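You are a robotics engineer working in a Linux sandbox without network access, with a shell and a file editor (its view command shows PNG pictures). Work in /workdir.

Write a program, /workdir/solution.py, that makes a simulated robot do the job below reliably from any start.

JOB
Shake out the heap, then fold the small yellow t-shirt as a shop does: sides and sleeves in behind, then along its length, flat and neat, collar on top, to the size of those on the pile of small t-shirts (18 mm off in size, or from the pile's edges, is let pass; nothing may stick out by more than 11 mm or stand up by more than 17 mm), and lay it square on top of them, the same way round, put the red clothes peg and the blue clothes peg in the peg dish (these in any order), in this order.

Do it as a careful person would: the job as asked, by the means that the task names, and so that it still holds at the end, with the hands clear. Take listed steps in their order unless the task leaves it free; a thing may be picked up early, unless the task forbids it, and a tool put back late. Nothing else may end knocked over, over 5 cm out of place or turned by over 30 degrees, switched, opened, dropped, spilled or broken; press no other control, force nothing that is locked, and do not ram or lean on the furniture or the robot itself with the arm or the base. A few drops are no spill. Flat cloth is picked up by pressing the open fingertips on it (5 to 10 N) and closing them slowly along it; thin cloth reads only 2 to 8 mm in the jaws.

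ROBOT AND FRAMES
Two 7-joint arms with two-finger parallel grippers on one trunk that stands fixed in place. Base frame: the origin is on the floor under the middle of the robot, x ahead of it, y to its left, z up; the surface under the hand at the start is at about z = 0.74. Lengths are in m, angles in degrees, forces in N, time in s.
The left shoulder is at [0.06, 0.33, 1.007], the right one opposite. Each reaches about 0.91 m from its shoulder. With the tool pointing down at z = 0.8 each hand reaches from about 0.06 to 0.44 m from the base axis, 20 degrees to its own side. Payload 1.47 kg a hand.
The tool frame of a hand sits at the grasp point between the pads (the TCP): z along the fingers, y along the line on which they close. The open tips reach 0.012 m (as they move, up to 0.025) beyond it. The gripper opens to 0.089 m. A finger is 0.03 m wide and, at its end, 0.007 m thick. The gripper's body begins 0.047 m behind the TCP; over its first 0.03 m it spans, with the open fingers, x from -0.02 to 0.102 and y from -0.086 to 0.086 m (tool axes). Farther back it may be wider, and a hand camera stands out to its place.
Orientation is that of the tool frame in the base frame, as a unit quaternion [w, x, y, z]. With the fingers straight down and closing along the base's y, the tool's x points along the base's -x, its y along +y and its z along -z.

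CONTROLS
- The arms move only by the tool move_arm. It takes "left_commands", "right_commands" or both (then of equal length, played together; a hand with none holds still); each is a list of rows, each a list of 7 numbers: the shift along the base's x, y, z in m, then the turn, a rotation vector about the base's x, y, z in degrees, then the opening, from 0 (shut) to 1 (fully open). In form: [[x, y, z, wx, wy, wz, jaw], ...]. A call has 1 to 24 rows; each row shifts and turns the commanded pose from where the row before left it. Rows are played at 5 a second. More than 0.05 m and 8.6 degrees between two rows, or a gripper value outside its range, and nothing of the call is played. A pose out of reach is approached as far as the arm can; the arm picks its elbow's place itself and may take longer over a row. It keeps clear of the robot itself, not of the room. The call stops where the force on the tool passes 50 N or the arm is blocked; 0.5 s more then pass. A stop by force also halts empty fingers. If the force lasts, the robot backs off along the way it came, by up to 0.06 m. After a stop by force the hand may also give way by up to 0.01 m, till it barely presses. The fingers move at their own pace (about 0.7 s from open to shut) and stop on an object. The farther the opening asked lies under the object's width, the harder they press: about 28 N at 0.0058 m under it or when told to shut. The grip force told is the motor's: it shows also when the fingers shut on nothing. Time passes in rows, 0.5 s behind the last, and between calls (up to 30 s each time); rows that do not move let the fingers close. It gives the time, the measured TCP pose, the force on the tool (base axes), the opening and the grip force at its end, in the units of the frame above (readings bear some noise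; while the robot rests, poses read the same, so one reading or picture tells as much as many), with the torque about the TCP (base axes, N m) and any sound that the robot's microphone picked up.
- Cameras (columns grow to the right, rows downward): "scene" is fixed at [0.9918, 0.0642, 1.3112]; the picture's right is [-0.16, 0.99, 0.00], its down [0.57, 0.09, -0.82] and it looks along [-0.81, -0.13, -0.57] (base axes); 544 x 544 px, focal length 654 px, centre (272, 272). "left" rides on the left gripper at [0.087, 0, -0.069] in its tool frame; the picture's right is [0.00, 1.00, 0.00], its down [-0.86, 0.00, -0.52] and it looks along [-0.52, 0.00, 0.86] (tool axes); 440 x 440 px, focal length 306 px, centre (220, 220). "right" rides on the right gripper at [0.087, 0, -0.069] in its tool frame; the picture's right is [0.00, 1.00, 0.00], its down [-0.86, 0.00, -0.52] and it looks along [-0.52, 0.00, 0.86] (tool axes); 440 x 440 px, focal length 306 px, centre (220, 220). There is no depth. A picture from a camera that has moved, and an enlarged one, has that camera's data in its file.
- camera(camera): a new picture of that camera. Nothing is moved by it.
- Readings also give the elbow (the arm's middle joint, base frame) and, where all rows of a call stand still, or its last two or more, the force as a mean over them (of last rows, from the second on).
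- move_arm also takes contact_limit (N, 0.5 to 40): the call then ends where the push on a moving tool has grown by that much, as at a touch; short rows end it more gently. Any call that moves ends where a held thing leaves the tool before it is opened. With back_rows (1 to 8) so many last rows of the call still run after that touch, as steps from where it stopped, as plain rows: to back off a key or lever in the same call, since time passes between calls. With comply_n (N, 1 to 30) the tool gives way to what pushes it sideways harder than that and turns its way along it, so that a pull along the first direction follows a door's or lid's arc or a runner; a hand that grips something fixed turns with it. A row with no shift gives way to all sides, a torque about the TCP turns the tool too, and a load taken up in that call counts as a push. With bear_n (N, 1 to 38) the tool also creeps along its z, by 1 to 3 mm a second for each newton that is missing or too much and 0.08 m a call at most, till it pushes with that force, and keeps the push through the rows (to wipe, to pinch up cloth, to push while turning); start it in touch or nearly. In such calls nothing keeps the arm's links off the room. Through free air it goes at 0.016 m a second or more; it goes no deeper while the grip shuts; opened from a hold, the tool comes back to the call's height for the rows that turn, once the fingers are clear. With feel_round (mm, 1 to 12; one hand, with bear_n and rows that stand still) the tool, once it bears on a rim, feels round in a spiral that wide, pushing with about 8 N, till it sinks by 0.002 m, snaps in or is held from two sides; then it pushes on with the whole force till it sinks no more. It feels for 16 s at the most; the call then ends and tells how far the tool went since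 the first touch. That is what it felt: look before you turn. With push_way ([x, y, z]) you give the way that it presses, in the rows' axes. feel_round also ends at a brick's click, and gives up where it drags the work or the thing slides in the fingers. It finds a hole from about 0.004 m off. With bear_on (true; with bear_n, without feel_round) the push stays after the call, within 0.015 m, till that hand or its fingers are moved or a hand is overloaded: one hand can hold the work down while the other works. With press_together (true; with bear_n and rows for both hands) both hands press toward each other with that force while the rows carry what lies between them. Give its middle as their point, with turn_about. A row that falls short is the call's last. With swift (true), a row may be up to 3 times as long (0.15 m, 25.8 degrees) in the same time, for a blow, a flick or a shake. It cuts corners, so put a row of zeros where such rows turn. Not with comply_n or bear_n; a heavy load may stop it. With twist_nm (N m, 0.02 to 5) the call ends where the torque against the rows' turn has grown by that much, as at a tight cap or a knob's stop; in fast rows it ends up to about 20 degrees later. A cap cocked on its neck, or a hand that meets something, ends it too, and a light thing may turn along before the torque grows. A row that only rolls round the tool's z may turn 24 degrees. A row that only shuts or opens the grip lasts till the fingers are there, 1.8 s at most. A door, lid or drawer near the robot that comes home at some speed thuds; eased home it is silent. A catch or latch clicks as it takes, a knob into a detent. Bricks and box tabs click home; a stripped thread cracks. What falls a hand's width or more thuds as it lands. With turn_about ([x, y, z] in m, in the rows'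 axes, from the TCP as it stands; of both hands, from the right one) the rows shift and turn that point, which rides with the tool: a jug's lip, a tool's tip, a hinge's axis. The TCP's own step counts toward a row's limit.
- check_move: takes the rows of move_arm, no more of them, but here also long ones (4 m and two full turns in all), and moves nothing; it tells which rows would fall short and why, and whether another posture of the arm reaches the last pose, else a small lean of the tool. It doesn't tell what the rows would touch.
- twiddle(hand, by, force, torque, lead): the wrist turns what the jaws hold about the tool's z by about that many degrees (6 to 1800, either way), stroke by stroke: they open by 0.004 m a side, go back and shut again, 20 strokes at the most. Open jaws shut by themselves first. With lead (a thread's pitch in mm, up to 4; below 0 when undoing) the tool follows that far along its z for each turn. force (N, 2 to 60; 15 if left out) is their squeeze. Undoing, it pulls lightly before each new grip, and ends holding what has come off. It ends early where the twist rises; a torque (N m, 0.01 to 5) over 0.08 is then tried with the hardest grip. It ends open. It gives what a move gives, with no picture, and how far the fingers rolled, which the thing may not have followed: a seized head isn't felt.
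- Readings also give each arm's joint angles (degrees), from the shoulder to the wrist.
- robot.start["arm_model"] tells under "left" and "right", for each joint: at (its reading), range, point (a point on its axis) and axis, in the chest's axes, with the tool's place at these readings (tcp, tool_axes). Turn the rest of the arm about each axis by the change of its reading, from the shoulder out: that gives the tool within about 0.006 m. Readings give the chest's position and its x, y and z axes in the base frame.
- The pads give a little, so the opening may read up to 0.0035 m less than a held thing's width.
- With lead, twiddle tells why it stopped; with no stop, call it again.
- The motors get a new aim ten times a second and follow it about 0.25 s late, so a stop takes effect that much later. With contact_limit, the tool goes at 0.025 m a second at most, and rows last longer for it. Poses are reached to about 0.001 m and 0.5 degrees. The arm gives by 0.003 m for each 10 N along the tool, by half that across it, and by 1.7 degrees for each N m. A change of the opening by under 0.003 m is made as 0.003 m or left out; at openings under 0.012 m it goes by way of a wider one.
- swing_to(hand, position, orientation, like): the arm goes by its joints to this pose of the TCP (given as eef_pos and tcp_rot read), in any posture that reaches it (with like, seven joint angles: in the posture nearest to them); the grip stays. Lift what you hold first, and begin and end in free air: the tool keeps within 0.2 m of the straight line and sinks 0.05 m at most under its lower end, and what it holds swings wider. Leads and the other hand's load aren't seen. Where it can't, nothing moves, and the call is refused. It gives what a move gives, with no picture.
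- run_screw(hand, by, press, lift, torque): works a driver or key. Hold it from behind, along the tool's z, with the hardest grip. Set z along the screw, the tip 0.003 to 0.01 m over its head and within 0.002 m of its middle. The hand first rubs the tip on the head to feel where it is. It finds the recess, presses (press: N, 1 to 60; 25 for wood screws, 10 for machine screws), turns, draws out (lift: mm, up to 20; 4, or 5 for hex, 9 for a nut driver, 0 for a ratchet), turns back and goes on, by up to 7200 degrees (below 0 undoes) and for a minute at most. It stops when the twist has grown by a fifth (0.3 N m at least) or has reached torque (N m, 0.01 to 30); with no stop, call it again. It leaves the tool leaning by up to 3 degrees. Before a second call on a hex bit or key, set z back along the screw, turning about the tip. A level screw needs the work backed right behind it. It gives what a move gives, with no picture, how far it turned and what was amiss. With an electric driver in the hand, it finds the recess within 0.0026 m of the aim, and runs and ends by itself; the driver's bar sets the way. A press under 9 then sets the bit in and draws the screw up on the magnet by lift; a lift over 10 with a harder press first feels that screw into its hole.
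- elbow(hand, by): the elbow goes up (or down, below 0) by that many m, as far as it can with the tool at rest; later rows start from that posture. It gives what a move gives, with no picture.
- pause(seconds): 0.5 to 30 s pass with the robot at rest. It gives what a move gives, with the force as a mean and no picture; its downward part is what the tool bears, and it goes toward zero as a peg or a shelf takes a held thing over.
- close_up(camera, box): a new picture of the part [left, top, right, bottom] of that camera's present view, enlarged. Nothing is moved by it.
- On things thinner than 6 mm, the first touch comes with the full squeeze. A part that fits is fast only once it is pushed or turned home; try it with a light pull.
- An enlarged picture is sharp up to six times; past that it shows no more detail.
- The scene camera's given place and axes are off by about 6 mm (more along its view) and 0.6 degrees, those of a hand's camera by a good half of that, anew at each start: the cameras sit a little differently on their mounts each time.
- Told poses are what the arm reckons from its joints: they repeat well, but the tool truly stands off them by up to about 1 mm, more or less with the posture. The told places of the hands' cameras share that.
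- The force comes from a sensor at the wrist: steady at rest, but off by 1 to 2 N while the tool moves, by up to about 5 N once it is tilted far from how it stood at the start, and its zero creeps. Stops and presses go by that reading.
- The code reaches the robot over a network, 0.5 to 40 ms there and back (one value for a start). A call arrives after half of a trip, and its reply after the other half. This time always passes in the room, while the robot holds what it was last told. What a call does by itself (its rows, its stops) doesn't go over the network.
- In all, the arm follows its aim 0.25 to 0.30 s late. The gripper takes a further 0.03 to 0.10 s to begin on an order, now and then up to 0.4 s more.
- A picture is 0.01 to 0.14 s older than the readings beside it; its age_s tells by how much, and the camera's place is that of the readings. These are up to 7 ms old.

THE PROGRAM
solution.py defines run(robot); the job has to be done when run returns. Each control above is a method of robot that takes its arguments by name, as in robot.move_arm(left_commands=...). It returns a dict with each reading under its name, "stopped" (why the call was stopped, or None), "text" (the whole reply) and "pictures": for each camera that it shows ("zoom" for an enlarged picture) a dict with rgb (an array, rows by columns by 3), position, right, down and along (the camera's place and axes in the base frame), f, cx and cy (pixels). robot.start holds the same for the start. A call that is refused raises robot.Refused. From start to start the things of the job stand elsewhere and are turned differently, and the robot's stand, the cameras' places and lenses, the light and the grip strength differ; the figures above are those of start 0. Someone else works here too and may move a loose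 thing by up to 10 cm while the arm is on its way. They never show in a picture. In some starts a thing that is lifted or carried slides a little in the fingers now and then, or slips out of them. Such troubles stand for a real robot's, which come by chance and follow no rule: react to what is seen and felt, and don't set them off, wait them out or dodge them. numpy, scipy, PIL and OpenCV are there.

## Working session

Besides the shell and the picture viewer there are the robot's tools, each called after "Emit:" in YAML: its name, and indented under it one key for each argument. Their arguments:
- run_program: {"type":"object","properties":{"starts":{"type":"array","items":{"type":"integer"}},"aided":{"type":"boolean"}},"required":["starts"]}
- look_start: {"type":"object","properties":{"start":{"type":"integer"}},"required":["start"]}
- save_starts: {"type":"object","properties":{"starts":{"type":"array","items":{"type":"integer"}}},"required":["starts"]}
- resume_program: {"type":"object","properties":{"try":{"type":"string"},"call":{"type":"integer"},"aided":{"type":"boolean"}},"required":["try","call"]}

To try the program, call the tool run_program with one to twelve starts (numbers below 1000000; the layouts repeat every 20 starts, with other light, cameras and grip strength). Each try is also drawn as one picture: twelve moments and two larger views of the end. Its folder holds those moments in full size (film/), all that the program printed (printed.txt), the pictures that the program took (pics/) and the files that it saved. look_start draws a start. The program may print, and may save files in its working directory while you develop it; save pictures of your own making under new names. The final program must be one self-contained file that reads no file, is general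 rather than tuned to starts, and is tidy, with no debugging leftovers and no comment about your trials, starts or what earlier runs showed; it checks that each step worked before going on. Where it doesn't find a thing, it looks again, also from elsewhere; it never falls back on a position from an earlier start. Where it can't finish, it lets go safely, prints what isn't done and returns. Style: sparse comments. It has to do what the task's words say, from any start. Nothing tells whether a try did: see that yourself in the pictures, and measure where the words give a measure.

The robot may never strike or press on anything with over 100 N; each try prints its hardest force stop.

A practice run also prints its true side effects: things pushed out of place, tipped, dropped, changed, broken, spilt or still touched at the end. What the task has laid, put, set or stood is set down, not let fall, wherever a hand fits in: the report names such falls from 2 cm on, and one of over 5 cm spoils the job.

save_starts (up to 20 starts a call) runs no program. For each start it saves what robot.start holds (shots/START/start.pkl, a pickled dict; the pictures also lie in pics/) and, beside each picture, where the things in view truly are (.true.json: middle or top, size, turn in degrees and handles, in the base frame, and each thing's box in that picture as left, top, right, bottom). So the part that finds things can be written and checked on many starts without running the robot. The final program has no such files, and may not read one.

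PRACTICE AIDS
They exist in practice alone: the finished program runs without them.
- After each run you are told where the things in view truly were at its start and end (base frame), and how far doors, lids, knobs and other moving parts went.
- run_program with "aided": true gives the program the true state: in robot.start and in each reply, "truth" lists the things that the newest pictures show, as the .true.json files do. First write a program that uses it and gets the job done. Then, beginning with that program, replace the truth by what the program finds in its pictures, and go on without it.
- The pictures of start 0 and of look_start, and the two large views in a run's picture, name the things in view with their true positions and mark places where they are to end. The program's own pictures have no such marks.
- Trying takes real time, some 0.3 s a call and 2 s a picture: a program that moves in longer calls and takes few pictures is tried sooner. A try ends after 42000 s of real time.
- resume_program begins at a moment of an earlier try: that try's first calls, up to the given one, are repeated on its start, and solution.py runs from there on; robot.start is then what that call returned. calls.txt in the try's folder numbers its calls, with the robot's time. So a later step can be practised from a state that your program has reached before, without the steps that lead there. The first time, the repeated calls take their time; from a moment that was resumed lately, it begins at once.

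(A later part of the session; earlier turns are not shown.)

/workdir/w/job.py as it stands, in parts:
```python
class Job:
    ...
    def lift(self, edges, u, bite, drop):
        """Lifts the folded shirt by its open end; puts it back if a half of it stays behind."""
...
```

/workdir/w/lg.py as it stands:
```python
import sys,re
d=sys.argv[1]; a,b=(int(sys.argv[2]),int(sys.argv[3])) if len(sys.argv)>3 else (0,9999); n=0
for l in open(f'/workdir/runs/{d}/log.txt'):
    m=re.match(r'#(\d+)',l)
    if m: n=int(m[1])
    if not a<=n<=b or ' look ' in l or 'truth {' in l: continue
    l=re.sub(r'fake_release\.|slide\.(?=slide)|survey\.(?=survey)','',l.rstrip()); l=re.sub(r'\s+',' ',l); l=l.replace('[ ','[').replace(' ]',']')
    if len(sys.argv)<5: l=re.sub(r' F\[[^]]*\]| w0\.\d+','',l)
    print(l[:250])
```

View /workdir/w/b.png

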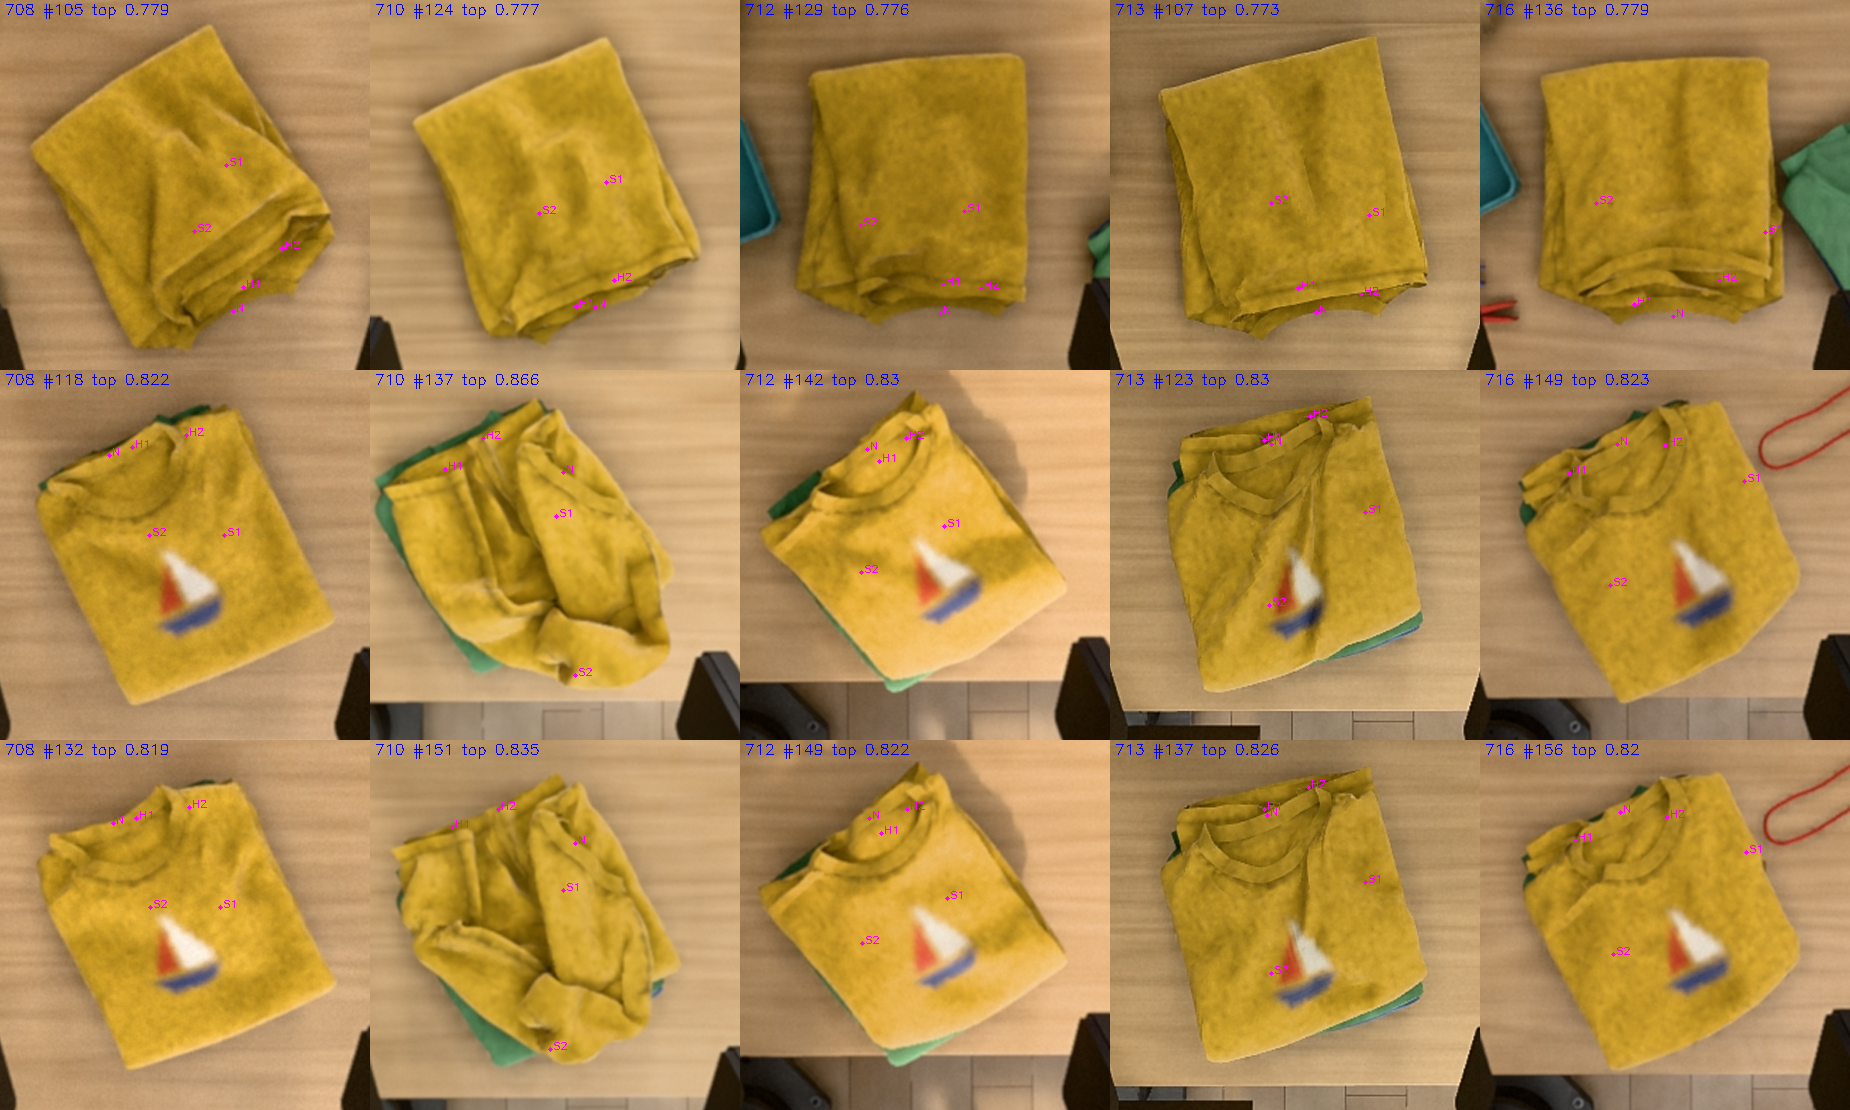

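View /workdir/w/a.png

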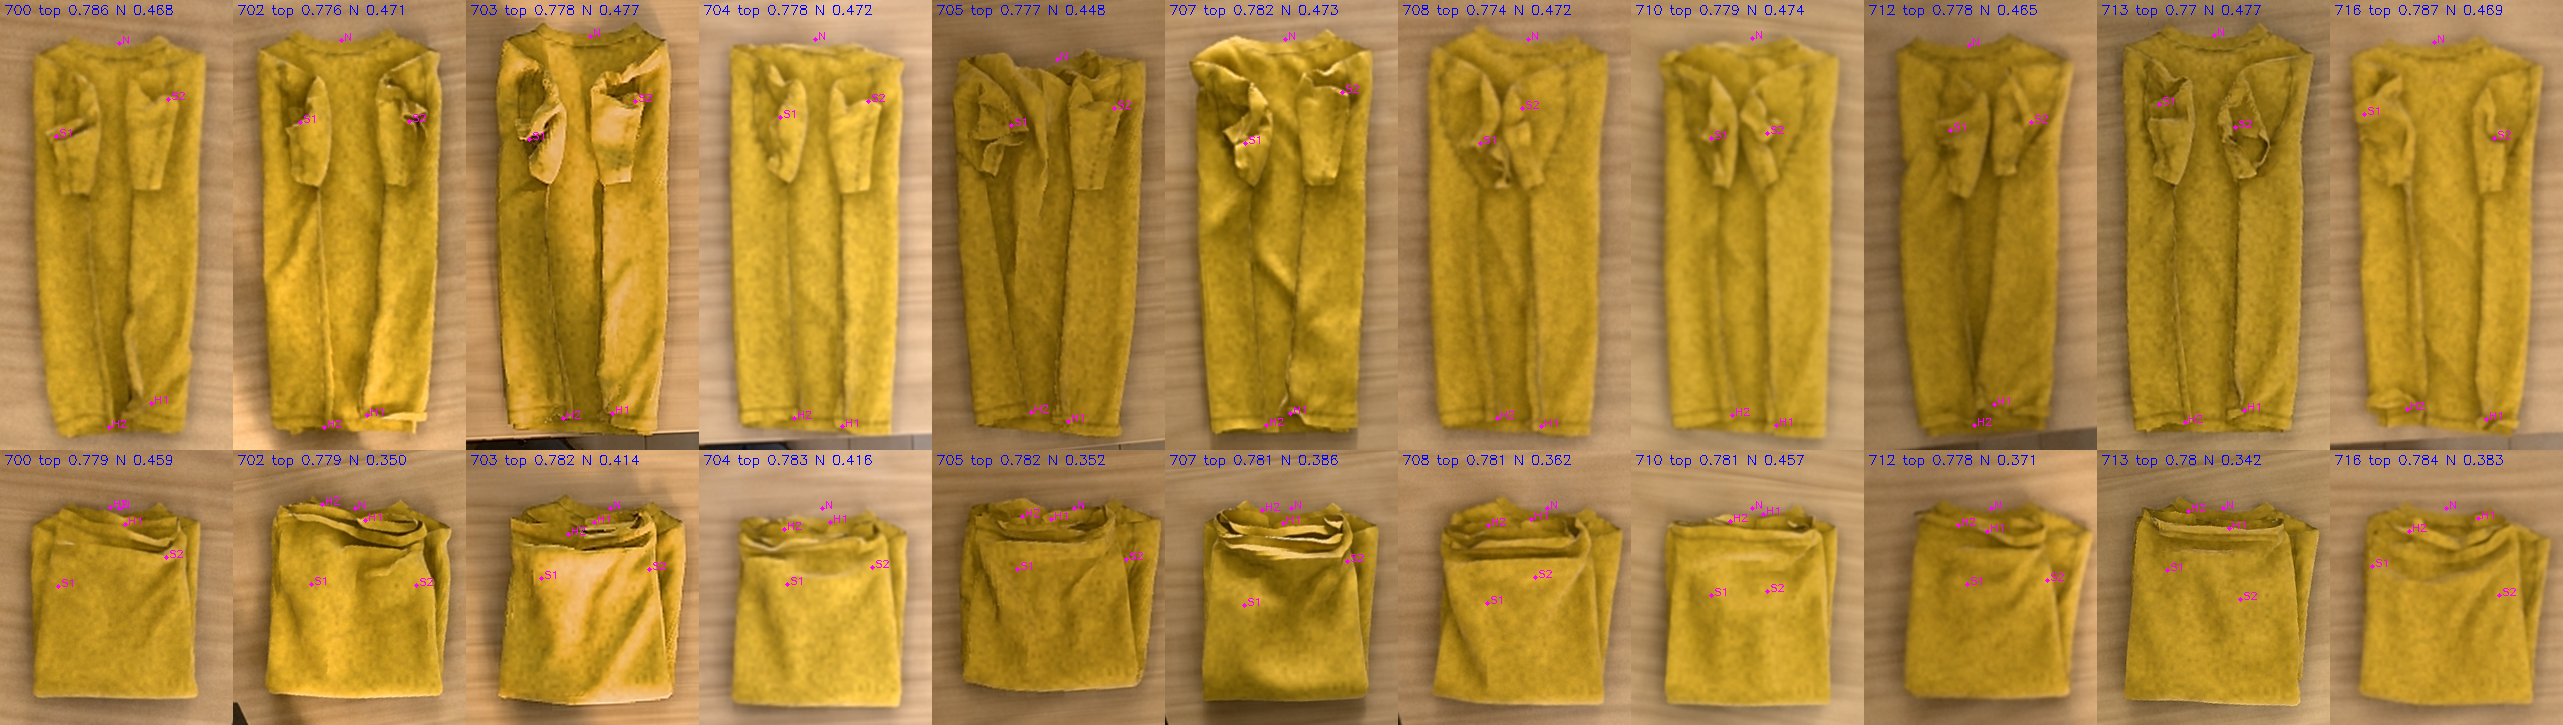

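```bash
cd /workdir; for s in 700 702 703 704 705 707 708 710 712 713 716; do echo == $s; python3 w/lg.py 025_start$s 0 999 F | grep 'gather \|seat' | sed 's/dev_shirt\.//; s/\[[0-9.]*s\/[0-9]*\]//; s/np.float64//g' | python3 -c "
import sys,re
for l in sys.stdin:
    l=re.sub(r'(\d\.\d{4})\d+',r'\1',l.rstrip())
    l=re.sub(r':\[\S+ \S+ (\S+)\]',r':\1',l); l=re.sub(r' J\[[^]]*\]?','',l); print(l.replace('fold_length.gather','hem').replace('stack.lift.gather','end'))"; done
```

```text
== 700
#69  hem l:0.771 F[-0.2 0.6 -0.2] T[-0.07 -0.03 0.01] w0.0411 r:0.769 F[0.1 0.4 1.] T[-0.06 -0.01 0.] w0.0403
 seat {'left': (-0.0018, (0.0022)), 'right': (-0.0018, (0.0031))}
#70  hem l:0.769 F[-0.8 1.1 3.] T[0.03 0.12 -0.04] w0.0416 r:0.766 F[-0.7 1.6 6.3] T[-0.12 -0.03 -0.04] w0.0408
#71  hem l:0.769 F[-1.9 -0.7 6.4] T[0.05 0.13 -0.02] w0.0031 r:0.767 F[-1.2 0.7 7.5] T[-0.05 0.01 -0.04] w0.0039
#72  hem l:0.78 F[0.1 -0.2 -0.3] T[0.02 0.01 -0.01] w0.0031 r:0.778 F[0. 0.7 0.4] T[-0.1 0.01 -0.06] w0.0039
#113  end l:0.771 F[0.2 0.4 2.3] T[0. -0.03 -0.02] w0.0601 r:0.768 F[-0.4 1. 4.] T[-0.03 -0.1 0.02] w0.0601
 seat {'left': (-0.0018, (0.0059)), 'right': ((-0.0020), (0.0060))}
#114  end l:0.768 F[-0.7 1.2 5.2] T[-0.03 0.13 -0.01] w0.0608 r:0.765 F[0.1 1.2 6.7] T[-0.09 -0.08 -0.01] w0.0603
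#115  end l:0.771 F[-1.8 -0.3 6.4] T[0. -0.11 0.03] w0.0081 r:0.769 F[-3.1 0.1 11.9] T[-0.05 -0.08 -0.07] w0.0081
#116  end l:0.779 F[0.7 -0.8 -1.3] T[-0.04 -0.01 -0.01] w0.0065 r:0.776 F[-0.2 1.2 0.8] T[-0.16 0. -0.08] w0.0068
== 702
#70  hem l:0.771 F[0. -0.1 0.1] T[0. -0.02 0.] w0.0408 r:0.769 F[-0.1 0.5 1.8] T[-0.08 -0.03 0.01] w0.0413
 seat {'left': (-0.0018, (0.0027)), 'right': (-0.0018, (0.0038))}
#71  hem l:0.769 F[-0.4 0.5 2.9] T[-0.01 -0.05 0.01] w0.0408 r:0.767 F[0.3 0.6 5.7] T[-0.1 -0.01 0.01] w0.0416
#72  hem l:0.77 F[-1.1 0.4 2.4] T[-0.03 -0.05 0.01] w0.0076 r:0.767 F[-5.6 3. 17.] T[-0.1 0.04 -0.04] w0.006
#73  hem l:0.784 F[-0.2 0.3 -0.2] T[-0.03 -0.01 0.01] w0.0044 r:0.781 F[0. 0.2 -0.1] T[-0.05 -0.03 0.01] w0.0048
#109  end l:0.77 F[-0.6 0.9 2.6] T[0. -0.12 0.03] w0.06 r:0.768 F[0.2 0.3 5.] T[-0.01 -0.17 0.02] w0.0604
 seat {'left': (-0.0018, (0.0050)), 'right': ((-0.0024), (0.0061))}
#110  end l:0.767 F[-0.4 1. 5.9] T[0.02 0.05 0.02] w0.0604 r:0.765 F[0.3 1. 8.4] T[-0.08 -0.15 0.01] w0.0608
#111  end l:0.77 F[-3.6 0.3 7.8] T[0.02 0.06 0.01] w0.0076 r:0.769 F[-4.6 -0.6 17.6] T[-0.14 -0.12 -0.01] w0.0064
#112  end l:0.779 F[-0.2 0. -0.2] T[-0.05 -0.01 0.] w0.0044 r:0.776 F[-0.2 0.5 0.4] T[-0.05 0. 0.01] w0.0056
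== 703
#95  hem l:0.772 F[-0.4 0. 0.3] T[0. -0.08 0.02] w0.0411 r:0.769 F[-0.3 0. 1.] T[0.01 -0.09 -0.01] w0.0408
 seat {'left': (-0.0018, (0.0033)), 'right': (-0.0018, (0.0032))}
#96  hem l:0.77 F[-0.5 0.9 3.1] T[-0.03 -0.05 0.02] w0.0411 r:0.766 F[0.3 0.5 4.6] T[0.03 -0.07 -0.01] w0.0408
#97  hem l:0.769 F[-3.8 1.4 6.6] T[-0.08 -0.04 0.02] w0.0029 r:0.767 F[-1.1 0.5 7.1] T[-0.01 -0.05 -0.01] w0.0081
#98  hem l:0.781 F[-0.7 0.7 -0.4] T[-0.16 -0.11 0.] w0.0029 r:0.778 F[-0.4 0.5 0.1] T[-0.03 -0.07 -0.03] w0.0039
#141  end l:0.769 F[-1.1 0.3 0.7] T[-0.05 -0.17 0.05] w0.0601 r:0.768 F[-0.2 -0.4 4.8] T[-0.01 -0.22 0.01] w0.0601
 seat {'left': (-0.0018, (0.0038)), 'right': ((-0.0023), (0.0064))}
#142  end l:0.767 F[-1.5 0.6 4.4] T[-0.05 0. 0.06] w0.0603 r:0.765 F[0.2 0.2 8.4] T[-0.06 -0.18 -0.03] w0.0603
#143  end l:0.769 F[-2.8 1.3 4.6] T[-0.18 -0.19 0.03] w0.0029 r:0.769 F[-2.9 0.4 14.4] T[0.01 -0.16 -0.01] w0.0073
#144  end l:0.78 F[-1.2 0.7 -0.4] T[-0.19 -0.19 0.02] w0.0029 r:0.776 F[0. 0.4 0.8] T[0.03 -0.02 0.01] w0.0065
== 704
#94  hem l:0.772 F[0. 0.6 1.4] T[-0.02 -0.03 0.01] w0.0408 r:0.769 F[-0.4 0.3 0.9] T[0. -0.06 0.01] w0.0413
 seat {'left': (-0.0018, (0.0041)), 'right': (-0.0018, (0.0028))}
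#95  hem l:0.77 F[-0.6 0.5 5.5] T[0.06 0.14 -0.01] w0.0413 r:0.766 F[-0.6 -0.6 3.1] T[-0.01 -0.12 -0.02] w0.0413
#96  hem l:0.77 F[-3. 0.4 7.5] T[-0.01 0.02 0.01] w0.0045 r:0.767 F[-1.1 0.5 6.7] T[0.02 -0.14 0.] w0.004
#97  hem l:0.78 F[0.1 -0.3 -0.4] T[-0.03 -0.02 -0.01] w0.0045 r:0.779 F[-0.2 0.5 -0.3] T[-0.01 -0.05 -0.01] w0.0035
#133  end l:0.77 F[-0.5 0.4 3.7] T[0.07 -0.06 0.01] w0.06 r:0.768 F[-0.7 0.4 3.8] T[0.07 -0.15 0.02] w0.06
 seat {'left': ((-0.0019), (0.0052)), 'right': ((-0.0021), (0.0063))}
#134  end l:0.768 F[-0.3 0.9 5.8] T[-0.04 0.04 -0.04] w0.0605 r:0.765 F[-0.4 0.9 5.9] T[0.1 -0.24 0.03] w0.0605
#135  end l:0.77 F[-3.4 -1.3 7.4] T[-0.04 0.1 0.] w0.004 r:0.77 F[-2.8 -0.9 13.] T[0.08 -0.13 0.] w0.008
#136  end l:0.778 F[0.5 -0.1 0.] T[-0.02 0.09 -0.03] w0.004 r:0.776 F[-0.2 -0.2 0.7] T[0.04 -0.08 -0.01] w0.0073
== 705
#95  hem l:0.772 F[-0.2 -0.3 1.] T[-0.01 -0.04 0.01] w0.0403 r:0.769 F[-0.1 1. 2.4] T[-0.03 -0.05 0.01] w0.0411
 seat {'left': (-0.0018, (0.0037)), 'right': (-0.0018, (0.0046))}
#96  hem l:0.77 F[-0.5 0.7 3.4] T[-0.03 -0.03 0.01] w0.0408 r:0.768 F[-1.3 -0.4 9.5] T[-0.12 0.23 -0.01] w0.0416
#97  hem l:0.771 F[0.3 0.6 1.7] T[-0.06 0. -0.02] w0.0081 r:0.769 F[0.1 0.1 3.] T[0.01 0.01 -0.01] w0.0073
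#98  hem l:0.785 F[0. -0.1 -0.5] T[-0.06 0.02 -0.01] w0.0036 r:0.783 F[0.5 0.3 -0.1] T[0.02 0.06 0.] w0.0031
#135  end l:0.77 F[-0.1 -0.1 1.] T[0.01 -0.03 -0.01] w0.0601 r:0.77 F[0.5 1.2 5.9] T[0.09 -0.19 0.02] w0.0608
 seat {'left': (-0.0018, (0.0045)), 'right': ((-0.0028), (0.0081))}
#136  end l:0.767 F[-0.2 0. 3.5] T[-0.03 0.05 0.01] w0.0603 r:0.767 F[-1.6 1.4 12.7] T[-0.05 -0.07 -0.01] w0.0616
#137  end l:0.77 F[-1.4 -0.8 4.5] T[-0.01 -0.05 -0.04] w0.0039 r:0.77 F[-4.2 -1.9 23.] T[0. -0.22 -0.03] w0.0057
#138  end l:0.781 F[0.2 -0.1 -0.7] T[0.01 -0.03 -0.03] w0.0039 r:0.773 F[0.2 -0.5 2.5] T[0.01 -0.05 -0.04] w0.0036
== 707
#86  hem l:0.772 F[0.5 -0.7 0.] T[0.11 0.06 -0.01] w0.0412 r:0.769 F[-0.2 -0.1 1.8] T[0.02 -0.04 0.] w0.0416
 seat {'left': (-0.0018, (0.0034)), 'right': (-0.0018, (0.0036))}
#87  hem l:0.77 F[0.6 1.2 3.4] T[0.21 0.13 -0.04] w0.0416 r:0.767 F[-0.2 0.1 7.7] T[-0.03 0.18 0.01] w0.042
#88  hem l:0.77 F[-0.2 -0.1 2.8] T[0.28 0.02 0.06] w0.0075 r:0.768 F[-0.3 0. 3.2] T[-0.02 -0.04 0.] w0.0052
#89  hem l:0.785 F[0.4 -0.8 -0.6] T[0.12 0.05 0.01] w0.004 r:0.782 F[0.1 0.2 0.1] T[-0.02 0. 0.] w0.0048
#133  end l:0.769 F[0.8 -1.3 1.3] T[0.12 0.05 -0.01] w0.0595 r:0.769 F[-0.3 1. 5.1] T[0.07 -0.21 0.03] w0.0605
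 seat {'left': (-0.0018, (0.0038)), 'right': ((-0.0023), (0.0068))}
#134  end l:0.767 F[0. 0.6 5.7] T[0.17 0.1 -0.01] w0.0601 r:0.766 F[-0.1 0.9 8.8] T[0.01 -0.08 -0.01] w0.0608
#135  end l:0.77 F[-3.2 -2. 7.7] T[0.14 0.14 0.06] w0.0075 r:0.769 F[-3.3 -0.9 17.1] T[0.07 -0.13 0.01] w0.0081
#136  end l:0.78 F[0.3 -0.9 -0.2] T[0.13 0.07 0.07] w0.004 r:0.775 F[0.5 -0.2 1.6] T[0.04 -0.02 -0.01] w0.0068
== 708
#67  hem l:0.772 F[0.6 -0.4 1.3] T[0.04 0.04 -0.03] w0.0409 r:0.769 F[0. 0. 0.7] T[0.03 0.02 0.02] w0.0412
 seat {'left': (-0.0018, (0.0038)), 'right': (-0.0018, (0.0031))}
#68  hem l:0.77 F[0.7 0.5 4.1] T[0.04 0.06 -0.01] w0.0412 r:0.766 F[-0.5 1. 5.8] T[0.01 0.1 0.] w0.0416
#69  hem l:0.77 F[0.2 -0.1 1.2] T[-0.02 0. 0.02] w0.0032 r:0.766 F[-5.7 -1.8 17.7] T[-0.12 0.06 -0.02] w0.004
#70  hem l:0.785 F[0.4 -0.6 -0.1] T[0.03 0.06 0.01] w0.0032 r:0.781 F[0.2 0.1 -0.5] T[0.04 -0.01 0.] w0.0032
#107  end l:0.769 F[-0.4 0. 1.8] T[0.04 -0.04 0.02] w0.0599 r:0.769 F[0. 0.2 5.4] T[0.18 -0.17 0.04] w0.0608
 seat {'left': (-0.0018, (0.0037)), 'right': ((-0.0025), (0.0069))}
#108  end l:0.767 F[-1. 1.1 5.4] T[0.01 0.04 0.] w0.0605 r:0.765 F[-0.4 0.9 8.6] T[-0.04 -0.12 0.09] w0.0608
#109  end l:0.77 F[-0.2 -0.8 6.] T[0. -0.04 0.] w0.0032 r:0.77 F[-2. -2.2 16.1] T[0.08 -0.15 0.03] w0.0068
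#110  end l:0.78 F[-0.2 -0.2 0.3] T[0. -0.02 0.02] w0.0023 r:0.775 F[0.8 0.1 2.] T[0.05 -0.04 0.01] w0.0049
== 710
#86  hem l:0.772 F[0. 0.7 1.2] T[-0.08 0.01 -0.01] w0.0416 r:0.769 F[-0.1 -0.9 1.8] T[0.11 -0.06 0.01] w0.0409
 seat {'left': (-0.0018, (0.0032)), 'right': (-0.0018, (0.0033))}
#87  hem l:0.769 F[0. -0.1 3.2] T[-0.03 -0.05 -0.01] w0.0416 r:0.767 F[-0.9 -0.7 9.] T[-0.04 0.17 0.05] w0.0412
#88  hem l:0.771 F[0.2 -0.1 1.8] T[0.01 0. 0.01] w0.0085 r:0.767 F[-13.8 2.2 28.7] T[-0.04 0.28 -0.11] w0.0068
#89  hem l:0.785 F[0.4 0.3 0.1] T[-0.07 0.02 -0.03] w0.0049 r:0.781 F[0.2 -0.5 0.2] T[0.09 0.05 0.02] w0.0036
#126  end l:0.771 F[-0.3 0.7 3.1] T[0.05 -0.06 0.01] w0.0596 r:0.768 F[-0.4 0.3 4.6] T[0.14 -0.19 0.03] w0.0605
 seat {'left': (-0.0018, (0.0063)), 'right': ((-0.0022), (0.0063))}
#127  end l:0.768 F[-0.3 1.5 6.6] T[-0.01 0.17 -0.03] w0.0599 r:0.765 F[0.1 0.2 8.2] T[0.05 -0.16 0.02] w0.0608
#128  end l:0.77 F[-2.5 0. 7.9] T[-0.01 0.04 -0.01] w0.0079 r:0.769 F[-3.6 -1.1 15.9] T[0.1 -0.14 0.02] w0.0072
#129  end l:0.78 F[0. 0.5 0.4] T[-0.09 0.04 -0.04] w0.0032 r:0.776 F[-0.3 -0.7 1.9] T[0.08 -0.06 0.02] w0.0065
== 712
#92  hem l:0.772 F[-0.5 -0.6 1.3] T[0.17 -0.08 0.02] w0.0409 r:0.769 F[-0.2 0.3 1.8] T[0.01 -0.11 0.01] w0.0416
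 seat {'left': (-0.0018, (0.0036)), 'right': (-0.0018, (0.0034))}
#93  hem l:0.769 F[-0.8 0.4 4.3] T[0.25 0.02 0.] w0.0409 r:0.767 F[0.1 -0.2 4.2] T[-0.02 -0.05 0.03] w0.0416
#94  hem l:0.769 F[-4.2 0.5 7.8] T[0.23 0.05 0.06] w0.0072 r:0.768 F[-2.4 0.2 9.] T[-0.02 -0.07 -0.01] w0.0076
#95  hem l:0.781 F[-0.2 -0.7 1.4] T[0.17 0.02 0.02] w0.0072 r:0.778 F[0. 0.1 -0.4] T[0.01 -0.03 0.01] w0.0043
#131  end l:0.769 F[-0.6 -0.1 2.5] T[0.11 -0.12 0.03] w0.0596 r:0.769 F[0.1 0.6 5.3] T[-0.04 -0.27 0.02] w0.0605
 seat {'left': (-0.0018, (0.0036)), 'right': ((-0.0024), (0.0068))}
#132  end l:0.766 F[-0.1 -0.2 5.8] T[0.16 -0.09 0.03] w0.0599 r:0.765 F[0. 0.4 8.] T[-0.02 -0.33 0.03] w0.0608
#133  end l:0.77 F[-0.7 -0.4 6.6] T[0.17 -0.13 0.05] w0.004 r:0.77 F[-3.7 -0.6 17.6] T[-0.01 -0.22 -0.01] w0.0088
#134  end l:0.781 F[-0.4 -0.9 0.9] T[0.12 -0.03 0.04] w0.0036 r:0.777 F[0. 0. 3.5] T[0. -0.11 -0.02] w0.0072
== 713
#70  hem l:0.772 F[-0.5 -1.1 1.4] T[0.15 -0.06 0.01] w0.0412 r:0.769 F[-0.2 -0.6 1.8] T[0. -0.05 -0.01] w0.0405
 seat {'left': (-0.0018, (0.0033)), 'right': (-0.0018, (0.0033))}
#71  hem l:0.77 F[-0.6 0.4 5.1] T[0.11 0.04 0.] w0.0412 r:0.767 F[0.8 -0.2 5.6] T[0.05 -0.03 -0.04] w0.0409
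#72  hem l:0.77 F[-4. 0.9 8.5] T[0.12 0.07 0.06] w0.0061 r:0.767 F[-1.8 1.6 11.4] T[0.05 -0.04 -0.02] w0.0036
#73  hem l:0.781 F[-0.3 -0.2 0.2] T[0.06 -0.02 0.02] w0.0055 r:0.778 F[-0.2 -0.5 0.3] T[0.09 -0.02 -0.01] w0.0036
#109  end l:0.77 F[-0.7 -0.2 3.2] T[0.16 -0.05 0.03] w0.0597 r:0.768 F[-0.4 0.3 4.6] T[0.05 -0.25 0.02] w0.0604
 seat {'left': (-0.0018, (0.0052)), 'right': ((-0.0021), (0.0065))}
#110  end l:0.768 F[-0.2 -0.2 4.6] T[0.09 0.02 0.01] w0.06 r:0.765 F[0.3 -0.7 8.6] T[0.05 -0.09 0.02] w0.0608
#111  end l:0.77 F[-2.2 -0.2 8.4] T[0.08 0.03 0.02] w0.0072 r:0.769 F[-3.6 -1.4 17.8] T[0.01 -0.15 -0.03] w0.0072
#112  end l:0.78 F[-0.8 -0.1 0.3] T[0.02 -0.09 0.03] w0.004 r:0.776 F[-0.2 -0.8 1.2] T[0.05 -0.01 0.] w0.0065
== 716
#91  hem l:0.773 F[-0.3 -0.1 1.9] T[0.04 -0.08 0.02] w0.041 r:0.769 F[-0.5 0.6 3.2] T[-0.02 -0.07 0.03] w0.0418
 seat {'left': (-0.0018, (0.0048)), 'right': (-0.0018, (0.0045))}
#92  hem l:0.77 F[-0.6 0. 5.8] T[0.03 0. -0.01] w0.0418 r:0.767 F[-1.2 -1. 10.] T[-0.12 0.18 0.] w0.0421
#93  hem l:0.772 F[-0.1 -0.2 2.] T[0.07 -0.11 0.05] w0.0072 r:0.768 F[0. 0.3 3.9] T[0.04 -0.02 0.02] w0.0076
#94  hem l:0.786 F[-0.2 -0.2 0.] T[0.02 -0.05 0.02] w0.0036 r:0.782 F[-0.2 -0.1 0.3] T[0.01 -0.01 0.01] w0.0043
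#138  end l:0.771 F[-0.3 0.5 3.6] T[0.06 -0.11 0.03] w0.0601 r:0.769 F[0. 0. 5.2] T[-0.03 -0.18 0.01] w0.0605
 seat {'left': ((-0.0019), (0.0060)), 'right': ((-0.0023), (0.0072))}
#139  end l:0.768 F[0. 0.8 6.4] T[0.08 -0.03 0.01] w0.0605 r:0.765 F[-1.2 -1.1 11.6] T[-0.18 -0.01 -0.03] w0.0612
#140  end l:0.77 F[-2.2 -0.2 8.7] T[0.04 -0.05 0.02] w0.0079 r:0.769 F[-4.2 -0.5 17.2] T[-0.2 -0.07 -0.03] w0.0076
#141  end l:0.778 F[-0.4 -0.2 0.5] T[-0.02 -0.03 0.02] w0.0068 r:0.774 F[0.1 0.3 0.7] T[-0.03 0.02 0.01] w0.0065
```

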